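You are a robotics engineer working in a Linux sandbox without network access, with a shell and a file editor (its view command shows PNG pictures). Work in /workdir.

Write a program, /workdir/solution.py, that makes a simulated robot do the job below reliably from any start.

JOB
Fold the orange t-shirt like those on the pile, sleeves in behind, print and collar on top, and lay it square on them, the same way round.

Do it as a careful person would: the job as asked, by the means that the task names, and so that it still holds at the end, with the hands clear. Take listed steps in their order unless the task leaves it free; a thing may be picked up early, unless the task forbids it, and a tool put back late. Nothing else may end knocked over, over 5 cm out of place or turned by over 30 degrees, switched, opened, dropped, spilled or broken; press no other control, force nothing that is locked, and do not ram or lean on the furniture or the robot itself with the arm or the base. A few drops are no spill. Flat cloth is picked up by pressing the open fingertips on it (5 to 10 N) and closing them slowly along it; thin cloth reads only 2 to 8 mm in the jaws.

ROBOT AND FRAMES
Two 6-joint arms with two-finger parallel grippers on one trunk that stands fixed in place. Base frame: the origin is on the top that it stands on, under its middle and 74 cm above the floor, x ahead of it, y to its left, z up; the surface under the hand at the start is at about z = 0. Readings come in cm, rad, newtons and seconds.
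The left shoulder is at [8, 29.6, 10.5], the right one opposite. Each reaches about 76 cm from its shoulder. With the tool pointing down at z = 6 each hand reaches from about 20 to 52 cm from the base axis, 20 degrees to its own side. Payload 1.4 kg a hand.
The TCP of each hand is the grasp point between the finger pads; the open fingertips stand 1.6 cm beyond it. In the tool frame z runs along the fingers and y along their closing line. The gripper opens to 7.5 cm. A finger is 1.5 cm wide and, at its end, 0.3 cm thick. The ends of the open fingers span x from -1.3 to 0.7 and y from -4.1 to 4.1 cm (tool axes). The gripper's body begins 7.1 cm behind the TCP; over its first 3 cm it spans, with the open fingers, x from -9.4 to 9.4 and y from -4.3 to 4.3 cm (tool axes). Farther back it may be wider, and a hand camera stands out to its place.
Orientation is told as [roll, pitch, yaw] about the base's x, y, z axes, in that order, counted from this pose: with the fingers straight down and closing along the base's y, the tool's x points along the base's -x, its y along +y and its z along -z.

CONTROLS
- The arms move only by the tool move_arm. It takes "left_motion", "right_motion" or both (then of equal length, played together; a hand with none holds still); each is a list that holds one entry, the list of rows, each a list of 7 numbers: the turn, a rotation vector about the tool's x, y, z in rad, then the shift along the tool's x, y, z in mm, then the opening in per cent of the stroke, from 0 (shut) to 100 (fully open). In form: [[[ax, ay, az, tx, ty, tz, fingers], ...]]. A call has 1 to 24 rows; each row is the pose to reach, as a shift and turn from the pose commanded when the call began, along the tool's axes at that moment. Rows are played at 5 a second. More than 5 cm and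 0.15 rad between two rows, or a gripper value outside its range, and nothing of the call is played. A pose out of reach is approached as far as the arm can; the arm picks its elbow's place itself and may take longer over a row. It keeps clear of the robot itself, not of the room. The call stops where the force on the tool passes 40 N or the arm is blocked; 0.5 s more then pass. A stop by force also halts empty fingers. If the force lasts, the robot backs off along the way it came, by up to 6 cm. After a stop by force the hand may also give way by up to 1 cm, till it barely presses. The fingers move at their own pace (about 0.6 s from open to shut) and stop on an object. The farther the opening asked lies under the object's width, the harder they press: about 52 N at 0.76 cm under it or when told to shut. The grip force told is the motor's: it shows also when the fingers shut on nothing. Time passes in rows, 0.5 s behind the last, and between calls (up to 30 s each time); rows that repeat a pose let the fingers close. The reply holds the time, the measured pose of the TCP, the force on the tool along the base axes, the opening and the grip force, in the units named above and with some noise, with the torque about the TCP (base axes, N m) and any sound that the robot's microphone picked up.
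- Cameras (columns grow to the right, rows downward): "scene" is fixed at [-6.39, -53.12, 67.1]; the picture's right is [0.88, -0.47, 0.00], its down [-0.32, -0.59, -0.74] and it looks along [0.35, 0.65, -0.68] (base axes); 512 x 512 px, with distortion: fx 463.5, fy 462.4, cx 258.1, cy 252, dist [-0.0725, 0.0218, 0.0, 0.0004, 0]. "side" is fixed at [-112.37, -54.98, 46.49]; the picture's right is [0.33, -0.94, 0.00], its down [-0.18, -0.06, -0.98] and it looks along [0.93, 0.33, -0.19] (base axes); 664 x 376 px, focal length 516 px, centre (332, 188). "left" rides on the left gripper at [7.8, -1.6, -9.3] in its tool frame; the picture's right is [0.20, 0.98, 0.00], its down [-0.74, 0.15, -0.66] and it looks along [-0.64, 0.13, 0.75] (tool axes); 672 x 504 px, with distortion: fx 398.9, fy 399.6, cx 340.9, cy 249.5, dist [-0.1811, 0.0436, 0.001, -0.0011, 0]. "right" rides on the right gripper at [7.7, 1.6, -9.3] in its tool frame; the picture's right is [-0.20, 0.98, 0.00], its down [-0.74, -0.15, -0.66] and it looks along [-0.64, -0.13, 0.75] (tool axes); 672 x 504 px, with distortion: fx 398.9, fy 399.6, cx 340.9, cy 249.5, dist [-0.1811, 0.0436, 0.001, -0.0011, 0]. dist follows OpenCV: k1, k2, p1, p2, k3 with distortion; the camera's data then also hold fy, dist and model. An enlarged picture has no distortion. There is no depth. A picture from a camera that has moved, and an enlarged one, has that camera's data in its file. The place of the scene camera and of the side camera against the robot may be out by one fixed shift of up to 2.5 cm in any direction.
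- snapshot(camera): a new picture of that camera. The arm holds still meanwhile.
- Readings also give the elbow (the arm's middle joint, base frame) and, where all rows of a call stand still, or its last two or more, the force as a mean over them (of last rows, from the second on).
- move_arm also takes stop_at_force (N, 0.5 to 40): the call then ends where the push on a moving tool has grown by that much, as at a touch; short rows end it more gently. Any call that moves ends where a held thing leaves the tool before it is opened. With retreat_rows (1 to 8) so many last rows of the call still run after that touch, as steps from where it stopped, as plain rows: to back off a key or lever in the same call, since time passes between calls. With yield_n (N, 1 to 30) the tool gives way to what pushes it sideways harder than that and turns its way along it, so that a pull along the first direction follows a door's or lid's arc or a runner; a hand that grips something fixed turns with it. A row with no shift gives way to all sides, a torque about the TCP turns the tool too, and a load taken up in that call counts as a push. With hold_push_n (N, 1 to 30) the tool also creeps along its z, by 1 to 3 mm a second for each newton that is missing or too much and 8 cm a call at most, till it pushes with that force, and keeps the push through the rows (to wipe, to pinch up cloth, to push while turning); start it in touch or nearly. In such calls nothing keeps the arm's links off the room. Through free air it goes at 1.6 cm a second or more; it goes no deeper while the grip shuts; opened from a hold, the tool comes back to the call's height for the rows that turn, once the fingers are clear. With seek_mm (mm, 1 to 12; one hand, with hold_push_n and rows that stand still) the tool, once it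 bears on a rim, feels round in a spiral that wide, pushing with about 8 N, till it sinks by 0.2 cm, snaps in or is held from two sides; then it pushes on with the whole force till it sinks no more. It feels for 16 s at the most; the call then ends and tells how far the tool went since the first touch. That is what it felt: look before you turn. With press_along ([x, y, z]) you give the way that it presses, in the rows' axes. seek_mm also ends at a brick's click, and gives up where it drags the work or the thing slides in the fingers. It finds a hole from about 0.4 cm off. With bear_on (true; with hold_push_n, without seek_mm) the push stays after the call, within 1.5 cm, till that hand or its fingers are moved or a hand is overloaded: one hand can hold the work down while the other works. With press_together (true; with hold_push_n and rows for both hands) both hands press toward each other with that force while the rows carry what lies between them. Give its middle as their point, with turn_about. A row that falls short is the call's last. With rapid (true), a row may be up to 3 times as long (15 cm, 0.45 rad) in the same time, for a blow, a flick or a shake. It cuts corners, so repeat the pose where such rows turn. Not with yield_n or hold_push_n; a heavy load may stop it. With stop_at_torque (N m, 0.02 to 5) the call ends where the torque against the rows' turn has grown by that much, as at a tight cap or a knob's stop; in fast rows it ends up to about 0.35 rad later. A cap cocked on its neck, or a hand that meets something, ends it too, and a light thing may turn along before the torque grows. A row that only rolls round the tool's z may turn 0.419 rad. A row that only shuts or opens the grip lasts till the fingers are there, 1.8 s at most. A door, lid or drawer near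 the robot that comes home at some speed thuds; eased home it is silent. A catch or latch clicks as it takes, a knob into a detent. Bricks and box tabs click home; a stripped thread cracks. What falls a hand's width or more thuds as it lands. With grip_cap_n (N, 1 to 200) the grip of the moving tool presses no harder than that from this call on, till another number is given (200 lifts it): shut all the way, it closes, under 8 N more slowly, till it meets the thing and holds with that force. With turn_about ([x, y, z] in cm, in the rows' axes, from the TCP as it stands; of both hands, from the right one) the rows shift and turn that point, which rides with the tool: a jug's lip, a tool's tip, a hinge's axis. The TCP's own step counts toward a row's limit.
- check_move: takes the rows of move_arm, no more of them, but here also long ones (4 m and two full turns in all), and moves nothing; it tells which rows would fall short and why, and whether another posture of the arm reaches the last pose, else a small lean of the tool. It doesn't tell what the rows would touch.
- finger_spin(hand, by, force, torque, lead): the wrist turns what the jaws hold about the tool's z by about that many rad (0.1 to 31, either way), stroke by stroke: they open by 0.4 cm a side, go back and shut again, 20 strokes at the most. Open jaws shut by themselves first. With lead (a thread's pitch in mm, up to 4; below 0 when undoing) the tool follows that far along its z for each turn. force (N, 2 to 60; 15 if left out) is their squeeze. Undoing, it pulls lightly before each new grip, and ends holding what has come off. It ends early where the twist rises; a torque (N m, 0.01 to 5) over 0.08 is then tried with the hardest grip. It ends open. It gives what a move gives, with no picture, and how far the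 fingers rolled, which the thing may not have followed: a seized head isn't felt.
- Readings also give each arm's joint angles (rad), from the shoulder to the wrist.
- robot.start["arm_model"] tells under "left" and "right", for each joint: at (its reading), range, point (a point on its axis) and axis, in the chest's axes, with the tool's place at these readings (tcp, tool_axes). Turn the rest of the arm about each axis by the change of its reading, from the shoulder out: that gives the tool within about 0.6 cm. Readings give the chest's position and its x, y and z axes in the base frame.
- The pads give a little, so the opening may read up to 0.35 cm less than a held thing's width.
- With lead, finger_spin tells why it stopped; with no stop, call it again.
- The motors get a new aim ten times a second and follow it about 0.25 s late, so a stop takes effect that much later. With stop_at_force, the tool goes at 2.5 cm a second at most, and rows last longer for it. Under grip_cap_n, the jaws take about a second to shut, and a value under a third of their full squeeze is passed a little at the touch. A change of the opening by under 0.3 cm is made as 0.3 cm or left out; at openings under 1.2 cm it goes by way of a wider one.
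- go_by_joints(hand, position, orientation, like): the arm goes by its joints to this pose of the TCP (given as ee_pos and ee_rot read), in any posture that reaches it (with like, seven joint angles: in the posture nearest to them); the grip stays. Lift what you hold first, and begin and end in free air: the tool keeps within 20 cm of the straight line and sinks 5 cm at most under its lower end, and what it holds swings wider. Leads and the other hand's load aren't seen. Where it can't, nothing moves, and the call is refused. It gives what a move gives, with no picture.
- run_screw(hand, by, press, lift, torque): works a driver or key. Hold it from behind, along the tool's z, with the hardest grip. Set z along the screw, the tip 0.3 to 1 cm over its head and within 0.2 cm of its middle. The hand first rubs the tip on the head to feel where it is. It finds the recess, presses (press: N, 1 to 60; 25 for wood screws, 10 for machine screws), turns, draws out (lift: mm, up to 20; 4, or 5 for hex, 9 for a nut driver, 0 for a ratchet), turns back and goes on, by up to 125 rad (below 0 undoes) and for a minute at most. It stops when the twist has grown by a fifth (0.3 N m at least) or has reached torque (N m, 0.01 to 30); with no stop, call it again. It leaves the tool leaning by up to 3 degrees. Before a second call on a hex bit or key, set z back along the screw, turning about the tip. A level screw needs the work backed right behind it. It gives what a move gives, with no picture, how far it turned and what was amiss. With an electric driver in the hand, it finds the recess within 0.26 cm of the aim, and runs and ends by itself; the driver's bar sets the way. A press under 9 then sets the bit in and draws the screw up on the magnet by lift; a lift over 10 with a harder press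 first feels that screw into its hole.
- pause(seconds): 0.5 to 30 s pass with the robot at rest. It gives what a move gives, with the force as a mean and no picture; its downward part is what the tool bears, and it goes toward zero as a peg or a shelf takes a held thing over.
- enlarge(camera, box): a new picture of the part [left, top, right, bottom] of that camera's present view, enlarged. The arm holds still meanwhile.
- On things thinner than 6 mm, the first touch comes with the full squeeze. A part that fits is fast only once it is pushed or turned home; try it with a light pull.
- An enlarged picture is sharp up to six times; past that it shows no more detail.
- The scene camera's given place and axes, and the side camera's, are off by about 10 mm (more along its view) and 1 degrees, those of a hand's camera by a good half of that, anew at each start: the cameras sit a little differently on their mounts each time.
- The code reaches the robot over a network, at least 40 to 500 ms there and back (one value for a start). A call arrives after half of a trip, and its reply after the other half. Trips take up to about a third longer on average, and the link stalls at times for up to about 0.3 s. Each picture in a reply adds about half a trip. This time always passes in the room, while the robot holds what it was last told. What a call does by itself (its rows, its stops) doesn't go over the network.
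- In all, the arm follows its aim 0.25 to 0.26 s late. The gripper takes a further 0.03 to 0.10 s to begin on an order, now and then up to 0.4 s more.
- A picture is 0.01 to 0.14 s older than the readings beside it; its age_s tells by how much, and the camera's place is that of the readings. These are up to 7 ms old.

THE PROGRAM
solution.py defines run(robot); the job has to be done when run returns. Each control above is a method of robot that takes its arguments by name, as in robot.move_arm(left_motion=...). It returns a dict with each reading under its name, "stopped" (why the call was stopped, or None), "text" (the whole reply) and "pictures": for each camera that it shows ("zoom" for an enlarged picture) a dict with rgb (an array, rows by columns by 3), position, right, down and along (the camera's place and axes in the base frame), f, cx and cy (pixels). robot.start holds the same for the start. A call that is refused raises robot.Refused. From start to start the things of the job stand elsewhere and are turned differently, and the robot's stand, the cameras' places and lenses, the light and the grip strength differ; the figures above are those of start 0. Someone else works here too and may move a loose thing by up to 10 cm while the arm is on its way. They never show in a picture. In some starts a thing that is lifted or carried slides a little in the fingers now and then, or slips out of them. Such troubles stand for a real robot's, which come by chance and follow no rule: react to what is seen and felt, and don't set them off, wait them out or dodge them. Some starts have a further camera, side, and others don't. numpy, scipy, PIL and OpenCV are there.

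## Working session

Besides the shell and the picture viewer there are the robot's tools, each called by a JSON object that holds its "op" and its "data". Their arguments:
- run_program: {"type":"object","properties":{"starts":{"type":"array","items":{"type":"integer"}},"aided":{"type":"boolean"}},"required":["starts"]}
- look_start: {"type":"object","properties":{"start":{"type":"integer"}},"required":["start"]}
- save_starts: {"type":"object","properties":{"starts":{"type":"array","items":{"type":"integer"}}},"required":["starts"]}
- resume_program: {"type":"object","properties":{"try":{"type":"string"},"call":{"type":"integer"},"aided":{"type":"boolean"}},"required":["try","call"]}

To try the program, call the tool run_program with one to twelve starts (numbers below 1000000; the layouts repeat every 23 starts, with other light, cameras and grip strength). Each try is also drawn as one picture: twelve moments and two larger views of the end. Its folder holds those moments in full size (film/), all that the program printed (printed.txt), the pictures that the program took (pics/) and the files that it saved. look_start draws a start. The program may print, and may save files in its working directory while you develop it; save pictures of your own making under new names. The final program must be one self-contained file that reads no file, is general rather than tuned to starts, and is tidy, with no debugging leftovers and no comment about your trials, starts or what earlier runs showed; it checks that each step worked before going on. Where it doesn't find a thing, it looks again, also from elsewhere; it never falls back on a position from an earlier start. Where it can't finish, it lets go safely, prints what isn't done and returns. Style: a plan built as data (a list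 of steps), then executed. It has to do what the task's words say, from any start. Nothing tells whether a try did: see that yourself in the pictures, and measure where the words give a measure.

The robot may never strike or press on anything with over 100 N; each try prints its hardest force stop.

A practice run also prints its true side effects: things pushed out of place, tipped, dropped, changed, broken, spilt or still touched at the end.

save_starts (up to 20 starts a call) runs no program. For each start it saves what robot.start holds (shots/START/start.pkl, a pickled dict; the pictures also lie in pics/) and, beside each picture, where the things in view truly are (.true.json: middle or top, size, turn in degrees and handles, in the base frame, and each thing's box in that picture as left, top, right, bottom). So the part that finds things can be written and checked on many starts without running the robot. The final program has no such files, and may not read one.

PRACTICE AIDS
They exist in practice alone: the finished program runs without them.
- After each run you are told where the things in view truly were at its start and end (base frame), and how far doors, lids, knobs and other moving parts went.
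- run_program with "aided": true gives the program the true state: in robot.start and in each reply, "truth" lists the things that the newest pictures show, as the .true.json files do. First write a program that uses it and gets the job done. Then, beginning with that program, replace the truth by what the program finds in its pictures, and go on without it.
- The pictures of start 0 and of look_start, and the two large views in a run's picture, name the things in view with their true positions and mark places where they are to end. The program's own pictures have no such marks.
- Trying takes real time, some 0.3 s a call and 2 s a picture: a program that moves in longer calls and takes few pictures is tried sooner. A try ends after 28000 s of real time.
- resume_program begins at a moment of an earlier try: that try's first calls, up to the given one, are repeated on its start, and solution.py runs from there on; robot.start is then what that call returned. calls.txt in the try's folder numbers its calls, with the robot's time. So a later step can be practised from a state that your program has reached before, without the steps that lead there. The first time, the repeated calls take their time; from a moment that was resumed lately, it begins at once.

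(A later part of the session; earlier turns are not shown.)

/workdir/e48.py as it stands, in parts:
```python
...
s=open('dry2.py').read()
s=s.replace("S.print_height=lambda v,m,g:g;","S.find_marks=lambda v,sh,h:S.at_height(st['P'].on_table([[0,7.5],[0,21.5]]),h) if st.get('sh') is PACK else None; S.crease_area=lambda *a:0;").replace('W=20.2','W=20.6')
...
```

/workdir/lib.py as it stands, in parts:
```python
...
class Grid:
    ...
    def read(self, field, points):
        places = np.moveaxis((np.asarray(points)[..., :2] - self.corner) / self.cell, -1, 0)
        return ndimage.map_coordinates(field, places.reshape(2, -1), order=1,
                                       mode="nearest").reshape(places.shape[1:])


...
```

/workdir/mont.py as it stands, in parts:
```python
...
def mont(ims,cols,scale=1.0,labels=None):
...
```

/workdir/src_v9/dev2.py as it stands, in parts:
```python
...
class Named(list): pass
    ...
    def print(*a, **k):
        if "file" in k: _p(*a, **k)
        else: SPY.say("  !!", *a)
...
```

```bash
cd /workdir && ls; ls runs 2>/dev/null | tail -30; cat sheet.py seq.py mont.py st.py
```

```text
an1.py
build.sh
cache
cal0.py
dry.py
dry2.py
dry3.py
dry4.py
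e40.py
e41.py
e42.py
e43.py
e44.py
e45.py
e46.py
e47.py
e48.py
e49.py
e50.py
e51.py
ed.py
fake.py
k0.py
k1.py
lg.py
lib.py
lv.py
m23.py
maps.py
mont.py
outl.py
pairs.py
pics
probe_samples.pkl
rooms.py
runs
seg.py
seq.py
sfm1.py
sfm2.py
sfm3.py
sfm4.py
sfm5.py
sheet.py
shots
sim.py
solution.py
src
src_v1
src_v2
src_v3
src_v4
src_v5
src_v6
src_v7
src_v8
src_v9
st.py
start0
sv.py
t1.py
t10.py
t11.py
t12.py
t13.py
t14.py
t15.py
t16.py
t17.py
t18.py
t19.py
t2.py
t20.py
t21.py
t22.py
t23.py
t24.py
t25.py
t26.py
t27.py
t28.py
t29.py
t3.py
t30.py
t31.py
t32.py
t33.py
t34.py
t35.py
t4.py
t5.py
t6.py
t7.py
t8.py
t9.py
tk.py
tl.py
tr.py
tv.py
u1.py
u10.py
u11.py
u12.py
u13.py
u14.py
u15.py
u16.py
u17.py
u18.py
u19.py
u2.py
u20.py
u21.py
u22.py
u23.py
u24.py
u25.py
u26.py
u27.py
u28.py
u29.py
u3.py
u30.py
u31.py
u32.py
u33.py
u34.py
u35.py
u36.py
u4.py
u5.py
u6.py
u7.py
u8.py
u9.py
v
why.py
038_start95
038_start97
038_start98
039_start106
040_start101
041_start1
042_start415
042_start416
042_start417
042_start418
042_start419
042_start420
042_start423
042_start424
042_start426
042_start431
042_start432
042_start435
043_start463
043_start465
043_start466
043_start469
043_start471
043_start472
043_start473
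043_start474
043_start477
043_start478
043_start481
043_start482
# sheet.py RUN size cols starts(with optional :a-b)
import sys,glob,cv2,numpy as np
sz,cols=int(sys.argv[2]),int(sys.argv[3]); I=[]
for a in sys.argv[4:]:
    k,_,r=a.partition(':'); lo,_,hi=(r or '0-99').partition('-'); hi=hi or lo
    for f in sorted(glob.glob('runs/%s_start%s/top*.png'%(sys.argv[1],k))):
        n=int(f.split('top')[1][:-4])
        if int(lo)<=n<=int(hi): im=cv2.resize(cv2.imread(f),(sz,sz),interpolation=cv2.INTER_AREA); cv2.putText(im,'%s.%d'%(k,n),(2,12),0,0.45,(0,255,255),1); I.append(im)
while len(I)%cols: I.append(0*I[0])
cv2.imwrite('v/m.png',np.vstack([np.hstack(I[i:i+cols]) for i in range(0,len(I),cols)]))
import sys,glob,re
ab={'lay_out/string_out':'S','lay_out/stretch':'X','lay_out/lay_by_side':'T','drag/fetch':'fetch','drag/slide':'slide','side_fold/fold':'FOLD','half_fold/fold':'HALF','delivery/<lambda>':'DELIVER','drag/here_or_elsewhere':'slide','drag/square_up':'NUDGE'}
for d in sorted(glob.glob('runs/%s_start*'%sys.argv[1]),key=lambda d:int(d.split('start')[1])):
    k=int(d.split('start')[1]); o='%d(L%d):'%(k,k%23); n=0
    for l in open(d+'/brief.txt'):
        w=l.split()
        if not w: continue
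        if w[0]=='LOOK': n=int(w[1]); real=w[4]
        elif w[0]=='>': o+=' %d%s'%(n,ab.get(w[1],w[1].split('/')[0]))
        elif w[0]=='span': o+='%.0f'%float(w[1])
        elif w[0]=='sides': o+=' (%s%s)'%(w[1][2:],w[2])
        elif w[0]=='ok': o+=' ['+w[1][3:]+']'
        elif w[0]=='!!': o+=' !'+l.split(':')[-1].strip()[:22].replace(' ','_')
        elif w[0] in('NO','Traceback'): o+=' '+w[0]
    print(o,real)
import cv2,numpy as np,sys
def mont(ims,cols,scale=1.0,labels=None):
    ims=[cv2.resize(i,None,fx=scale,fy=scale,interpolation=cv2.INTER_AREA) for i in ims]
    h=max(i.shape[0] for i in ims);w=max(i.shape[1] for i in ims)
    rows=(len(ims)+cols-1)//cols
    M=np.zeros((rows*h,cols*w,3),np.uint8)
    for k,i in enumerate(ims):
        if i.ndim==2:i=cv2.cvtColor(i,cv2.COLOR_GRAY2BGR)
        r,c=divmod(k,cols);M[r*h:r*h+i.shape[0],c*w:c*w+i.shape[1]]=i
        if labels: cv2.putText(M,str(labels[k]),(c*w+3,r*h+14),0,0.45,(0,255,255),1,cv2.LINE_AA)
    return M
if __name__=='__main__':
    out,cols,scale=sys.argv[1],int(sys.argv[2]),float(sys.argv[3])
    f=sys.argv[4:]
    cv2.imwrite(out,mont([cv2.imread(x) for x in f],cols,scale,['/'.join(x.split('/')[-3:]).replace('/pics','').replace('.png','') for x in f]))
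from lib import *
import pickle,glob,re,os
np.set_printoptions(precision=1, suppress=True, linewidth=200)
def load(d,n):
    o=pickle.load(open('runs/%s/state%02d.pkl'%(d,n),'rb'))
    views=[View.__new__(View) for _ in o['views']]
    for v,x in zip(views,o['views']): vars(v).update(x)
    p=Pile(*o['pile']); h=o['height']
    s=Outline(views,Grid(p.centre,32,0.25),None,h) if h>p.top else Outline(views,Grid((28,0),58,0.25),p,h)
    return o,s
def from_mask(mask,pr,grid):
    s=Outline.__new__(Outline); s.grid=grid; s.mask=mask; s.print=pr; s.print_area=pr.sum()*grid.cell**2; s.height=0.4
    s.area,s.centre=mask.sum()*grid.cell**2,grid.points[mask].mean(0)
    s.depth=grid.cell*(ndimage.distance_transform_edt(mask)-ndimage.distance_transform_edt(~mask))
    s.outward=-unit(np.stack(np.gradient(ndimage.gaussian_filter(s.depth,0.6/grid.cell)),-1)+1e-9)
    rim=max(cv2.findContours(mask.astype(np.uint8),cv2.RETR_EXTERNAL,cv2.CHAIN_APPROX_NONE)[0],key=len)
    s.rim=grid.points[rim[:,0,1],rim[:,0,0]]; return s
G=Grid((28,0),58,0.25)
def moves(d):
    out={}; n=None
    for l in open('runs/%s/brief.txt'%d):
        m=re.match(r'LOOK (\d+)',l)
        if m: n=int(m.group(1)); out[n]=dict(name='-',grips={},broke=False,line='')
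        if l.startswith('  >'): out[n].update(name=l.split()[1],line=l,grips={h:np.array(list(map(float,p.split()))) for h,p in re.findall(r' ([LR])\[([^\]]*)\]',l)})
        if l.startswith('   PARAM'): out[n]['P']=eval(l[9:])
        if l.startswith('  !!') and n is not None: out[n]['broke']=True
    return out
def states(run):
    f='cache/st_%s.pkl'%run
    if not os.path.exists(f):
        R=[]
        for d in sorted([os.path.basename(d) for d in glob.glob('runs/%s_start*'%run)],key=lambda d:int(d.split('start')[1])):
            M=moves(d)
            for n in M:
                if n and M[n-1]['broke'] and M[n]['broke']: continue
                if os.path.exists('runs/%s/mask%02d.pkl'%(d,n)):
                    o=pickle.load(open('runs/%s/mask%02d.pkl'%(d,n),'rb'))
                    if o['shape']==G.points.shape[:2]: R.append(dict(o,d=d,n=n,by=M.get(n-1),next=M[n]))
                    continue
                o,s=load(d,n)
                if s.grid.points.shape!=G.points.shape: continue
                R.append(dict(d=d,n=n,mask=np.packbits(s.mask),pr=np.packbits(s.print),truth=o['truth'],by=M.get(n-1),next=M[n]))
        pickle.dump(R,open(f,'wb'))
    return pickle.load(open(f,'rb'))
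def outline(r):
    sh=G.points.shape[:2]; u=lambda m:np.unpackbits(m)[:sh[0]*sh[1]].reshape(sh).astype(bool)
    return from_mask(u(r['mask']),u(r['pr']),G)
def room_for(o):
    room=Room(); room.walls,room.edges=o['walls']; room.pile=Pile(*o['pile']); return room
def thaw(x):
    if isinstance(x, tuple) and isinstance(x[0], str) and x[0] in "PF": return (Placement if x[0] == "P" else Form)(*thaw(x[1:]))
    if isinstance(x, dict): return {k: thaw(v) for k, v in x.items()}
    return type(x)(thaw(v) for v in x) if isinstance(x, (list, tuple)) else x
def job_for(d,n):
    o,s=load(d,n); job=Job.__new__(Job); job.room=room_for(o); job.shirt=s; job.random=np.random.default_rng(0); vars(job).update(thaw(o['job'])); job.o=o; return job
```

```bash
cd /workdir && ls runs/043_start466 runs/043_start466/film; ls runs/043_start466/pics | grep png | tail -30 | tr '\n' ' '; tail -40 runs/043_start466/brief.txt | cut -c1-260
```

```text
runs/043_start466:
brief.txt
calls.txt
dev.txt
film
film.png
log.pkl
mask00.pkl
mask01.pkl
mask02.pkl
mask03.pkl
mask04.pkl
mask05.pkl
mask06.pkl
mask07.pkl
mask08.pkl
mask09.pkl
mask10.pkl
mask11.pkl
pics
printed.txt
solution.py
state00.pkl
state01.pkl
state02.pkl
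state03.pkl
state04.pkl
state05.pkl
state06.pkl
state07.pkl
state08.pkl
state09.pkl
state10.pkl
state11.pkl
top00.png
top01.png
top02.png
top03.png
top04.png
top05.png
top06.png
top07.png
top08.png
top09.png
top10.png
top11.png

runs/043_start466/film:
00_0s.png
01_20s.png
02_42s.png
03_62s.png
04_90s.png
05_119s.png
06_152s.png
07_192s.png
08_252s.png
09_297s.png
10_367s.png
11_449s.png
209_left.png 210_right.png 225_left.png 226_right.png 230_left.png 231_right.png 244_left.png 245_right.png 260_left.png 261_right.png 268_right.png 269_left.png 273_right.png 274_left.png 279_left.png 280_right.png 283_right.png 286_right.png 289_right.png 297_left.png 298_right.png 301_left.png 302_right.png 308_right.png 311_right.png 314_right.png 322_right.png 328_right.png 331_right.png 334_right.png   > lay_out/lay_by_side [ 43.4 -14.2] 44 1 (26.0, 36.5) 40.5 44.5 6.0 cost 1.3 after 4 R[ 14.8 -12.8] L[46.  11.5]
   widths 0.31 0.31
   span 41.0
LOOK 6 @196 t=298 real=1087 cpu=50 area 1256 print 0 views 4
   ok is_half_open [ 22.  -23.2] 40 [9.5 8. ]
  > side_fold/fold [ 22.  -23.2] 40 1 cost 0.4 after 1 R[13.3 -9.8] L[31.8 18.4]
   turn/miss/lean -24/11/0 -8/-0/4
   widths 0.31 0.2
LOOK 7 @209 t=321 real=1176 cpu=53 area 898 print 0 views 2
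   ok is_strip [ 21.2 -23.1] 42 [19.2 46.5]
   packet [19.2 46.5] fill 1.00 beyond 1.3
  > drag/here_or_elsewhere [ 21.2 -23.1] 41 1 [53.9 -9.5] 163 1 cost 1.3 after 4 R[ 30.  -26.9] L[45.   9.9]
   turn/miss/lean 122/2/4 122/-13/20
   widths 0.31 0.37
LOOK 8 @223 t=349 real=1321 cpu=55 area 915 print 0 views 2
   packet [19.7 46.4] fill 1.00 beyond 1.3
   ok is_strip [54.5 -9.9] 163 [19.7 46.4]
  > half_fold/fold [54.5 -9.9] 163 1 46.395879569680844 cost 1.5 after 1 R[ 9.9 -6.2] L[13.1 11.7]
   turn/miss/lean -87/-4/32 87/5/16
   widths 0.31 0.37
LOOK 9 @241 t=376 real=1508 cpu=57 area 450 print 63 views 2
   TRUE hem, sleeves [ 0.5 24. ] [-6.  23.1] [-6.6 16.6] [ 5.5 13.5] neck [ 0.5 25.7] corners [-11.9  22.7] [ 8.5 25.5] [9.6 2.9] [-10.5   2.2] top 4.0
   packet [20.5 22.8] fill 0.96 beyond 1.4 [1.9 8.9] [ 1.2 23.1] crease 0.1
   ok is_packet [35.4 -3.4] 342 [20.5 22.8]
  > delivery/carry [35.4 -3.4] 341 -1 [ 49.3 -47.4] 71 -1 0.44999999999999984 4.0 4.5 cost 2.3 after 1 L[55.  -0.6] R[ 49.2 -17.5]
   turn/miss/lean 90/-7/33 90/-6/17
   widths 0.58 0.71
LOOK 10 @274 t=426 real=1788 cpu=60 area 433 print 64 views 3
   pile [ 52.9 -36.6] -18.5 [20.4 22. ] 4.0 true ([51.2, -37.1], -17.0) ([50.8, -37.2], -19.0)
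   TRUE corners [  5.3 -12.4] [10.6  7.6] [-5.3 11.6] [-13.7  -6.7] neck [-0.7  9.3] top 9.7 piles ([51.2, -37.1], -17.0) ([50.8, -37.2], -19.0)
   stack 0.9 [-0.2 -1.   0.4  0.4] [20.5 21.3] 0.0
   seen corners [  7.1 -12.4] [-13.1  -8.9] [-9.5 12. ] [10.7  8.6] marks [-3.7 -1.3] [-0.7 11. ]
   ok is_stacked [ 46.7 -45.7] 62 [20.5 21.3]
  > drag/square_up [ 46.7 -45.7] 61 -1 [ 49.5 -46.5] 69 -1 4.0 cost 1.4 after 0 R[ 57.9 -43.8]
   turn/miss/lean 8/2/32
   widths 0.48
LOOK 11 @293 t=449 real=1914 cpu=61 area 436 print 66 views 3
   TRUE corners [  6.5 -11.7] [10.9  8.2] [-6.8 10.6] [-12.2  -8.2] neck [-0.7  9.3] top 9.7 piles ([51.2, -37.1], -17.0) ([50.8, -37.2], -19.0)
   ok is_square [ 48.1 -46.6] 67 [20.5 21.4]
  !! The shirt is folded and lies square on the pile.
```

View /workdir/runs/043_start466/film.png

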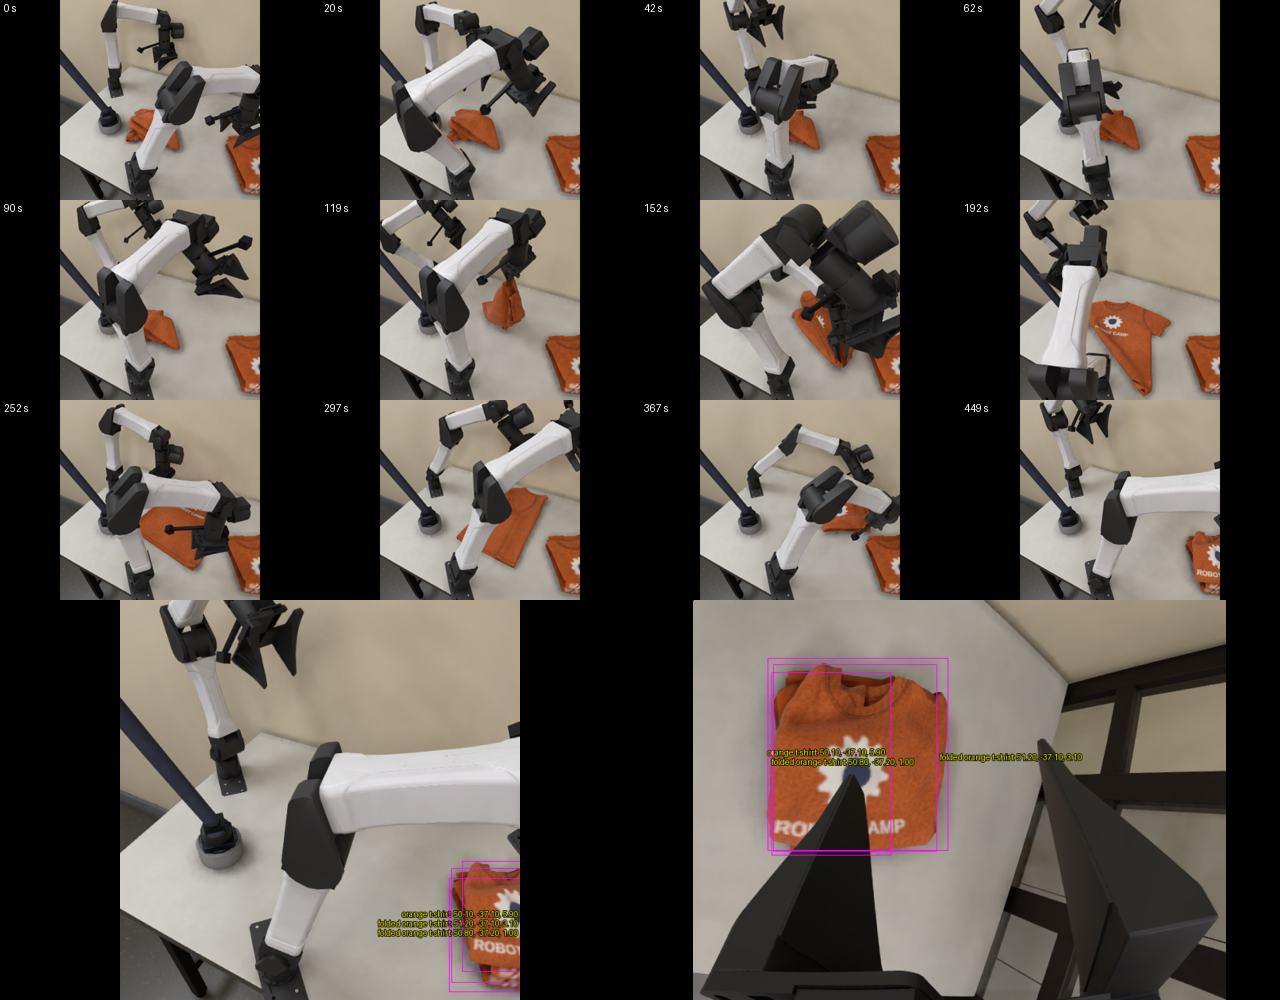

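```bash
cd /workdir && cat runs/043_start466/printed.txt | tail -20; ls runs/043_start466/pics | grep png | tr '\n' ' '; tail -60 runs/043_start466/dev.txt | cut -c1-230
```

```text
000_left.png 000_right.png 000_scene.png 000_side.png 002_scene.png 003_left.png 004_right.png 007_left.png 008_right.png 012_left.png 013_right.png 017_left.png 018_right.png 022_left.png 025_left.png 029_left.png 032_left.png 036_left.png 040_left.png 043_left.png 047_right.png 050_right.png 054_right.png 057_right.png 061_right.png 064_right.png 068_right.png 072_left.png 076_left.png 082_right.png 085_right.png 089_right.png 093_left.png 094_right.png 110_left.png 111_right.png 127_left.png 128_right.png 132_left.png 133_right.png 149_left.png 150_right.png 154_left.png 155_right.png 158_right.png 161_right.png 165_right.png 168_left.png 169_right.png 172_left.png 173_right.png 190_left.png 191_right.png 194_left.png 195_right.png 209_left.png 210_right.png 225_left.png 226_right.png 230_left.png 231_right.png 244_left.png 245_right.png 260_left.png 261_right.png 268_right.png 269_left.png 273_right.png 274_left.png 279_left.png 280_right.png 283_right.png 286_right.png 289_right.png 297_left.png 298_right.png 301_left.png 302_right.png 308_right.png 311_right.png 314_right.png 322_right.png 328_right.png 331_right.png 334_right.png #251 work paus real=1517 t=384.0
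#252 work snap real=1518
  > delivery/carry [35.4 -3.4] 341 -1 [ 49.3 -47.4] 71 -1 0.44999999999999984 4.0 4.5 cost 2.3 after 1 L[55.  -0.6] R[ 49.2 -17.5]
   turn/miss/lean 90/-7/33 90/-6/17
#253 work move real=1521 t=388.3 L11(55.5,0.3,10.6) e(1.3,0.5,1.5) F(0.5,0.3,2.0) w5.98 R11(49.6,-17.9,9.5) e(1.1,-0.3,0.4) F(1.5,0.3,2.7) w5.95
#254 work move real=1523 t=389.3 L2(55.3,0.3,5.2) e(0.3,0.9,0.9) F(1.1,-0.6,2.1) w5.98 R2(49.5,-18.0,4.4) e(0.3,-0.5,0.1) F(0.4,-0.5,2.4) w5.95
#255 work move real=1523 t=390.1 L1(55.0,-1.3,4.6) e(-0.0,-0.8,0.3) F(-11.3,6.1,-2.4) w5.98 R1(49.9,-17.5,4.5) e(0.7,-0.0,0.2) F(-0.3,-0.1,1.6) w5.95
#256 work move real=1533 t=391.7 L5(54.8,-1.3,-0.0) e(1.1,-1.7,2.1) F(-0.6,0.9,6.2) w5.98 R5(49.5,-17.6,-0.0) e(1.2,0.3,1.0) F(2.0,0.5,6.3) w5.95
#257 work move real=1568 t=394.2 L7(54.1,-2.8,0.1) e(2.1,-1.9,3.3) F(-3.4,4.8,8.3) w0.61 R7(50.0,-16.1,0.1) e(2.0,0.0,1.9) F(-8.0,-3.8,5.2) w0.75
#258 work move real=1582 t=395.2 L2(54.8,-4.2,3.4) e(0.8,-1.8,1.1) F(-7.4,5.2,-2.1) w0.58 R2(50.4,-15.3,1.6) e(1.0,0.1,-0.7) F(-1.4,-1.0,-3.9) w0.71
   widths 0.58 0.71
#259 work snap real=1584
#260 work snap real=1587
#261 work move real=1651 t=400.9 L24(36.9,-39.0,22.2) e(-0.9,-0.6,1.2) F(-0.9,1.6,1.8) w0.54 R24(46.6,-47.8,26.6) e(0.1,-0.4,-0.2) F(-7.7,3.9,-10.3) w0.68
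#262 work move real=1698 t=404.9 L17(48.1,-30.0,7.1) e(-0.1,-1.0,1.9) F(-0.5,0.5,2.5) w0.54 R17(61.4,-33.9,5.9) e(0.4,-0.3,0.7) F(-1.4,-0.5,3.4) w0.68
#263 work snap real=1700
#264 work snap real=1703
#265 work move real=1752 t=410.8 L1(47.9,-30.1,6.9) e(-0.3,-1.1,1.7) F(-3.1,2.9,1.3) w2.52 R1(61.7,-33.9,5.8) e(0.7,-0.3,0.6) F(-6.9,0.9,1.1) w2.48
#266 work move real=1773 t=412.5 L4(44.7,-27.8,8.4) e(-0.3,-1.0,-2.1) F(9.1,-10.9,0.7) w2.52 R4(65.4,-34.3,10.0) e(0.6,0.2,-1.3) F(10.1,-0.4,3.8) w2.48
#267 look10 move real=1778 t=416.6 L16(20.1,6.9,35.8) e(0.1,-1.3,0.6) F(0.5,-0.4,4.3) w7.51 R16(46.7,-30.1,34.0) e(1.0,0.5,-0.4) F(2.2,-0.1,3.5) w7.45
#268 look10 paus real=1779 t=417.7
#269 look10 snap real=1780
#270 look10 move real=1783 t=422.2 L18(20.0,7.0,35.7) e(0.0,-1.3,0.5) F(0.8,-0.2,3.9) w7.51 R18(41.9,-36.1,36.9) e(0.8,-0.3,-0.8) F(1.7,1.3,-0.3) w7.45
#271 look10 paus real=1784 t=423.4
#272 look10 snap real=1785
#273 look10 move real=1786 t=424.7 L2(20.0,6.9,35.7) e(0.0,-1.3,0.4) F(0.9,-1.7,3.4) w7.51 R2(38.8,-39.1,31.7) e(0.6,-1.0,-0.6) F(2.0,-2.0,2.5) w7.45
#274 look10 paus real=1787 t=425.9
#275 look10 snap real=1788
LOOK 10 @274 t=426 real=1788 cpu=60 area 433 print 64 views 3
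   pile [ 52.9 -36.6] -18.5 [20.4 22. ] 4.0 true ([51.2, -37.1], -17.0) ([50.8, -37.2], -19.0)
   TRUE corners [  5.3 -12.4] [10.6  7.6] [-5.3 11.6] [-13.7  -6.7] neck [-0.7  9.3] top 9.7 piles ([51.2, -37.1], -17.0) ([50.8, -37.2], -19.0)
   stack 0.9 [-0.2 -1.   0.4  0.4] [20.5 21.3] 0.0
   seen corners [  7.1 -12.4] [-13.1  -8.9] [-9.5 12. ] [10.7  8.6] marks [-3.7 -1.3] [-0.7 11. ]
   ok is_stacked [ 46.7 -45.7] 62 [20.5 21.3]
  > drag/square_up [ 46.7 -45.7] 61 -1 [ 49.5 -46.5] 69 -1 4.0 cost 1.4 after 0 R[ 57.9 -43.8]
   turn/miss/lean 8/2/32
#276 work move real=1792 t=429.4 L10(20.0,6.9,35.7) e(0.0,-1.3,0.4) F(0.2,-0.8,3.3) w7.51 R10(58.3,-44.1,13.1) e(0.2,-0.2,1.0) F(0.1,-0.7,-0.4) w5.44
#277 work move real=1792 t=430.2 R1(57.7,-43.9,9.1) e(-0.2,-0.1,0.8) F(-0.9,-1.0,2.8) w5.44
#278 work move real=1793 t=430.9 R1(58.2,-44.0,7.8) e(0.3,-0.2,-0.5) F(-9.6,5.2,-2.6) w5.44
#279 work move real=1805 t=432.5 R5(58.5,-44.2,4.4) e(1.6,-0.2,2.4) F(-7.2,2.2,8.2) w5.44
#280 work move real=1832 t=434.5 R7(57.5,-43.0,4.5) e(2.8,0.2,3.5) F(5.6,-5.6,11.4) w0.85
#281 work move real=1848 t=435.6 R2(57.6,-42.9,5.5) e(1.1,0.1,-0.8) F(-4.7,3.8,-2.7) w0.48
   widths 0.48
#282 work snap real=1850
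#283 work move real=1874 t=437.4 R5(59.2,-42.3,5.1) e(0.5,0.1,-0.1) F(-13.1,5.7,-1.4) w0.44
#284 work move real=1887 t=438.3 R1(59.4,-42.6,5.0) e(0.7,-0.2,-0.2) F(-10.7,3.6,-2.0) w2.45
#285 work move real=1901 t=439.7 R4(62.9,-43.7,8.1) e(0.9,0.1,-3.3) F(0.4,0.7,-4.4) w2.45
#286 look11 move real=1905 t=442.4 L9(19.9,6.9,35.6) e(-0.0,-1.3,0.3) F(0.5,-0.9,2.0) w7.51 R9(44.6,-33.1,34.0) e(1.6,-0.8,-0.7) F(3.4,0.6,0.9) w7.45
#287 look11 paus real=1906 t=443.5
#288 look11 snap real=1908
#289 look11 move real=1909 t=445.0 L3(19.9,7.0,35.6) e(-0.0,-1.3,0.3) F(0.7,-0.6,1.7) w7.51 R3(38.3,-44.0,37.3) e(1.2,-1.6,-0.1) F(2.9,-2.8,5.2) w7.45
#290 look11 paus real=1910 t=446.2
#291 look11 snap real=1910
#292 look11 move real=1912 t=447.8 L4(19.9,7.0,35.6) e(-0.0,-1.3,0.3) F(-0.5,-0.5,1.8) w7.51 R4(46.2,-36.9,32.2) e(1.4,-0.8,-0.4) F(-4.6,3.7,-6.9) w7.45
#293 look11 paus real=1913 t=449.0
#294 look11 snap real=1914
LOOK 11 @293 t=449 real=1914 cpu=61 area 436 print 66 views 3
   TRUE corners [  6.5 -11.7] [10.9  8.2] [-6.8 10.6] [-12.2  -8.2] neck [-0.7  9.3] top 9.7 piles ([51.2, -37.1], -17.0) ([50.8, -37.2], -19.0)
   ok is_square [ 48.1 -46.6] 67 [20.5 21.4]
  !! The shirt is folded and lies square on the pile.
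```

```bash
cd /workdir && rm -f v/m.png; cd runs/043_start466/pics; python3 /workdir/mont.py /workdir/v/m.png 3 0.75 279_left.png 280_right.png 283_right.png 297_left.png 298_right.png 301_left.png 302_right.png 308_right.png 314_right.png
```

```text
(no output)
```

View /workdir/v/m.png

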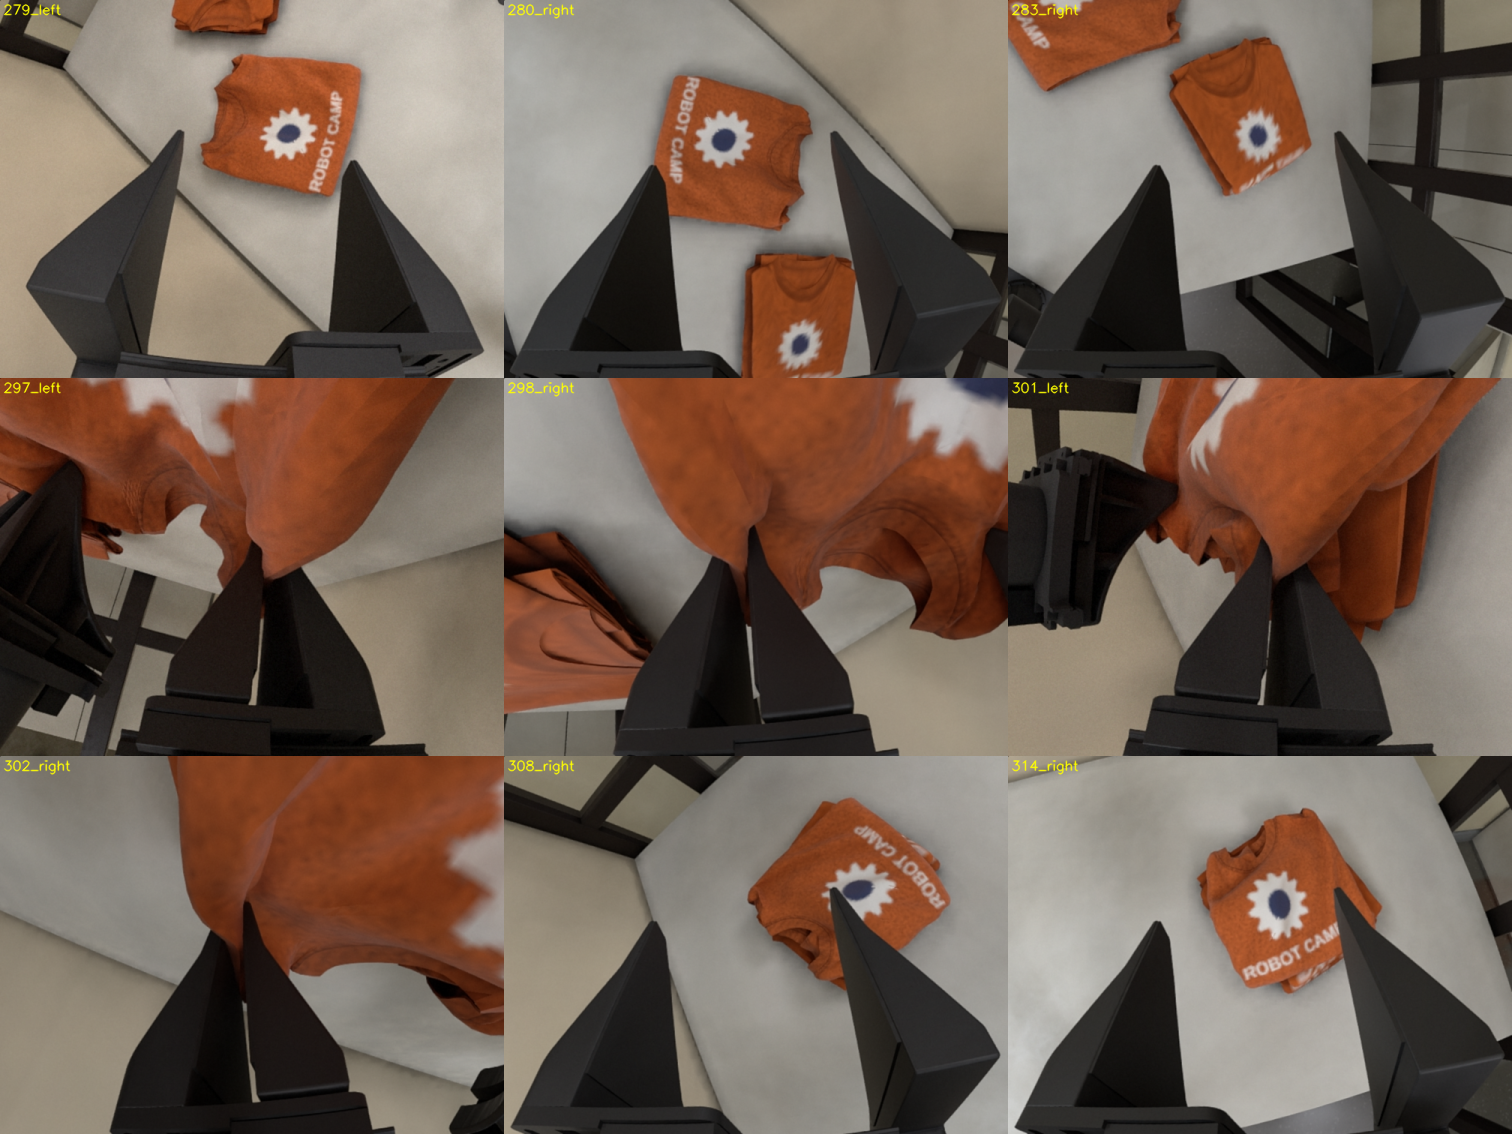

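```bash
cd /workdir && export OMP_NUM_THREADS=1; cat > w1.py <<'E'
# deliveries: top views before/after and numbers
import glob,re,cv2,sys,numpy as np
from mont import mont
I=[];L=[]
for d in sorted(sum([glob.glob('runs/%s_start*'%r) for r in sys.argv[1:]],[])):
    n=0; rows=open(d+'/brief.txt').read().split('\n')
    for i,l in enumerate(rows):
        if l.startswith('LOOK'): n=int(l.split()[1])
        if l.startswith('  > delivery'):
            blk=[]
            for m in rows[i+1:]:
                if m.startswith('  >'): break
                blk.append(m)
            t=[m for m in blk if 'TRUE corners' in m]
            print(d[5:],n,re.search(r'-1 (\S+) (\S+) (\S+) cost (\S+)',l).groups()[0][:5],re.search(r'(\S+) cost (\S+)',l).groups(),*[m.strip() for m in blk if m.strip()[:4] in('turn','widt','!! A')],t[0].split('top')[1][:5] if t else '')
            if t:
                for k in (n,n+1): I.append(cv2.imread(d+'/top%02d.png'%k)[40:360,40:360]); L.append('%s.%d'%(d[14:],k))
cv2.imwrite('v/m.png',mont(I,6,0.8,L))
E
rm -f v/m.png; python3 w1.py 042 043
```

```text
042_start415 12 0.149 ('3.8', '1.6') turn/miss/lean -2/-2/11 -2/14/11 widths 0.46 0.72  8.9 
042_start416 16 0.0 ('3.8', '2.4') turn/miss/lean 21/1/37 21/-1/7 !! A move had to be broken off: a pinch took too little cloth. 
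042_start416 17 0.0 ('4.8', '2.5') turn/miss/lean 20/6/37 20/-1/8 widths 0.56 0.76  7.9 
042_start417 9 0.0 ('3.8', '1.1') turn/miss/lean 27/-2/21 27/-0/14 !! A move had to be broken off: a pinch took too little cloth. 
042_start418 16 0.0 ('3.8', '1.7') turn/miss/lean 40/-9/37 40/-1/7 !! A move had to be broken off: a pinch took too little cloth. 
042_start418 17 0.0 ('4.8', '2.0') turn/miss/lean 41/-7/37 41/-1/8 widths 0.69 0.57  8.4 
042_start424 26 0.0 ('3.8', '0.4') turn/miss/lean -34/-0/7 -34/1/17 !! A move had to be broken off: a pinch took too little cloth. 
042_start424 27 0.0 ('4.8', '0.6') turn/miss/lean -37/-0/8 -37/-0/21 widths 0.78 0.51  7.9 
043_start463 13 0.0 ('4.5', '1.6') turn/miss/lean 42/-3/33 42/-0/11 widths 0.69 0.74  9.0 
043_start465 11 0.0 ('4.5', '1.4') turn/miss/lean -2/-1/33 -2/-0/21 widths 0.7 0.55  9.4 
043_start466 9 0.449 ('4.5', '2.3') turn/miss/lean 90/-7/33 90/-6/17 widths 0.58 0.71  9.7 
043_start469 10 0.6 ('4.5', '3.5') turn/miss/lean 21/-4/37 21/4/37 widths 0.49 0.6  8.8 
043_start472 14 0.0 ('4.5', '2.0') turn/miss/lean -13/-6/17 -13/9/25 widths 0.65 0.82  8.7 
043_start474 12 0.0 ('4.5', '1.0') turn/miss/lean 27/-1/29 27/-1/7 !! A move had to be broken off: a pinch took too little cloth. 
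043_start474 13 0.0 ('5.0', '1.1') turn/miss/lean 24/-1/29 24/-1/8 widths 0.65 0.65  8.5 
043_start477 15 0.25 ('4.5', '1.3') turn/miss/lean 41/-7/25 41/-0/14 widths 0.46 0.72  8.4 
043_start478 10 0.35 ('4.5', '2.4') turn/miss/lean 58/-3/29 58/-2/14 widths 0.78 0.65  8.5 
043_start481 10 -0.2 ('4.5', '1.6') turn/miss/lean -12/-5/14 -12/4/14 widths 0.67 0.74  10.5
043_start482 41 0.0 ('4.5', '2.1') turn/miss/lean 53/-3/37 53/-1/8 widths 0.55 0.48  9.7 
```

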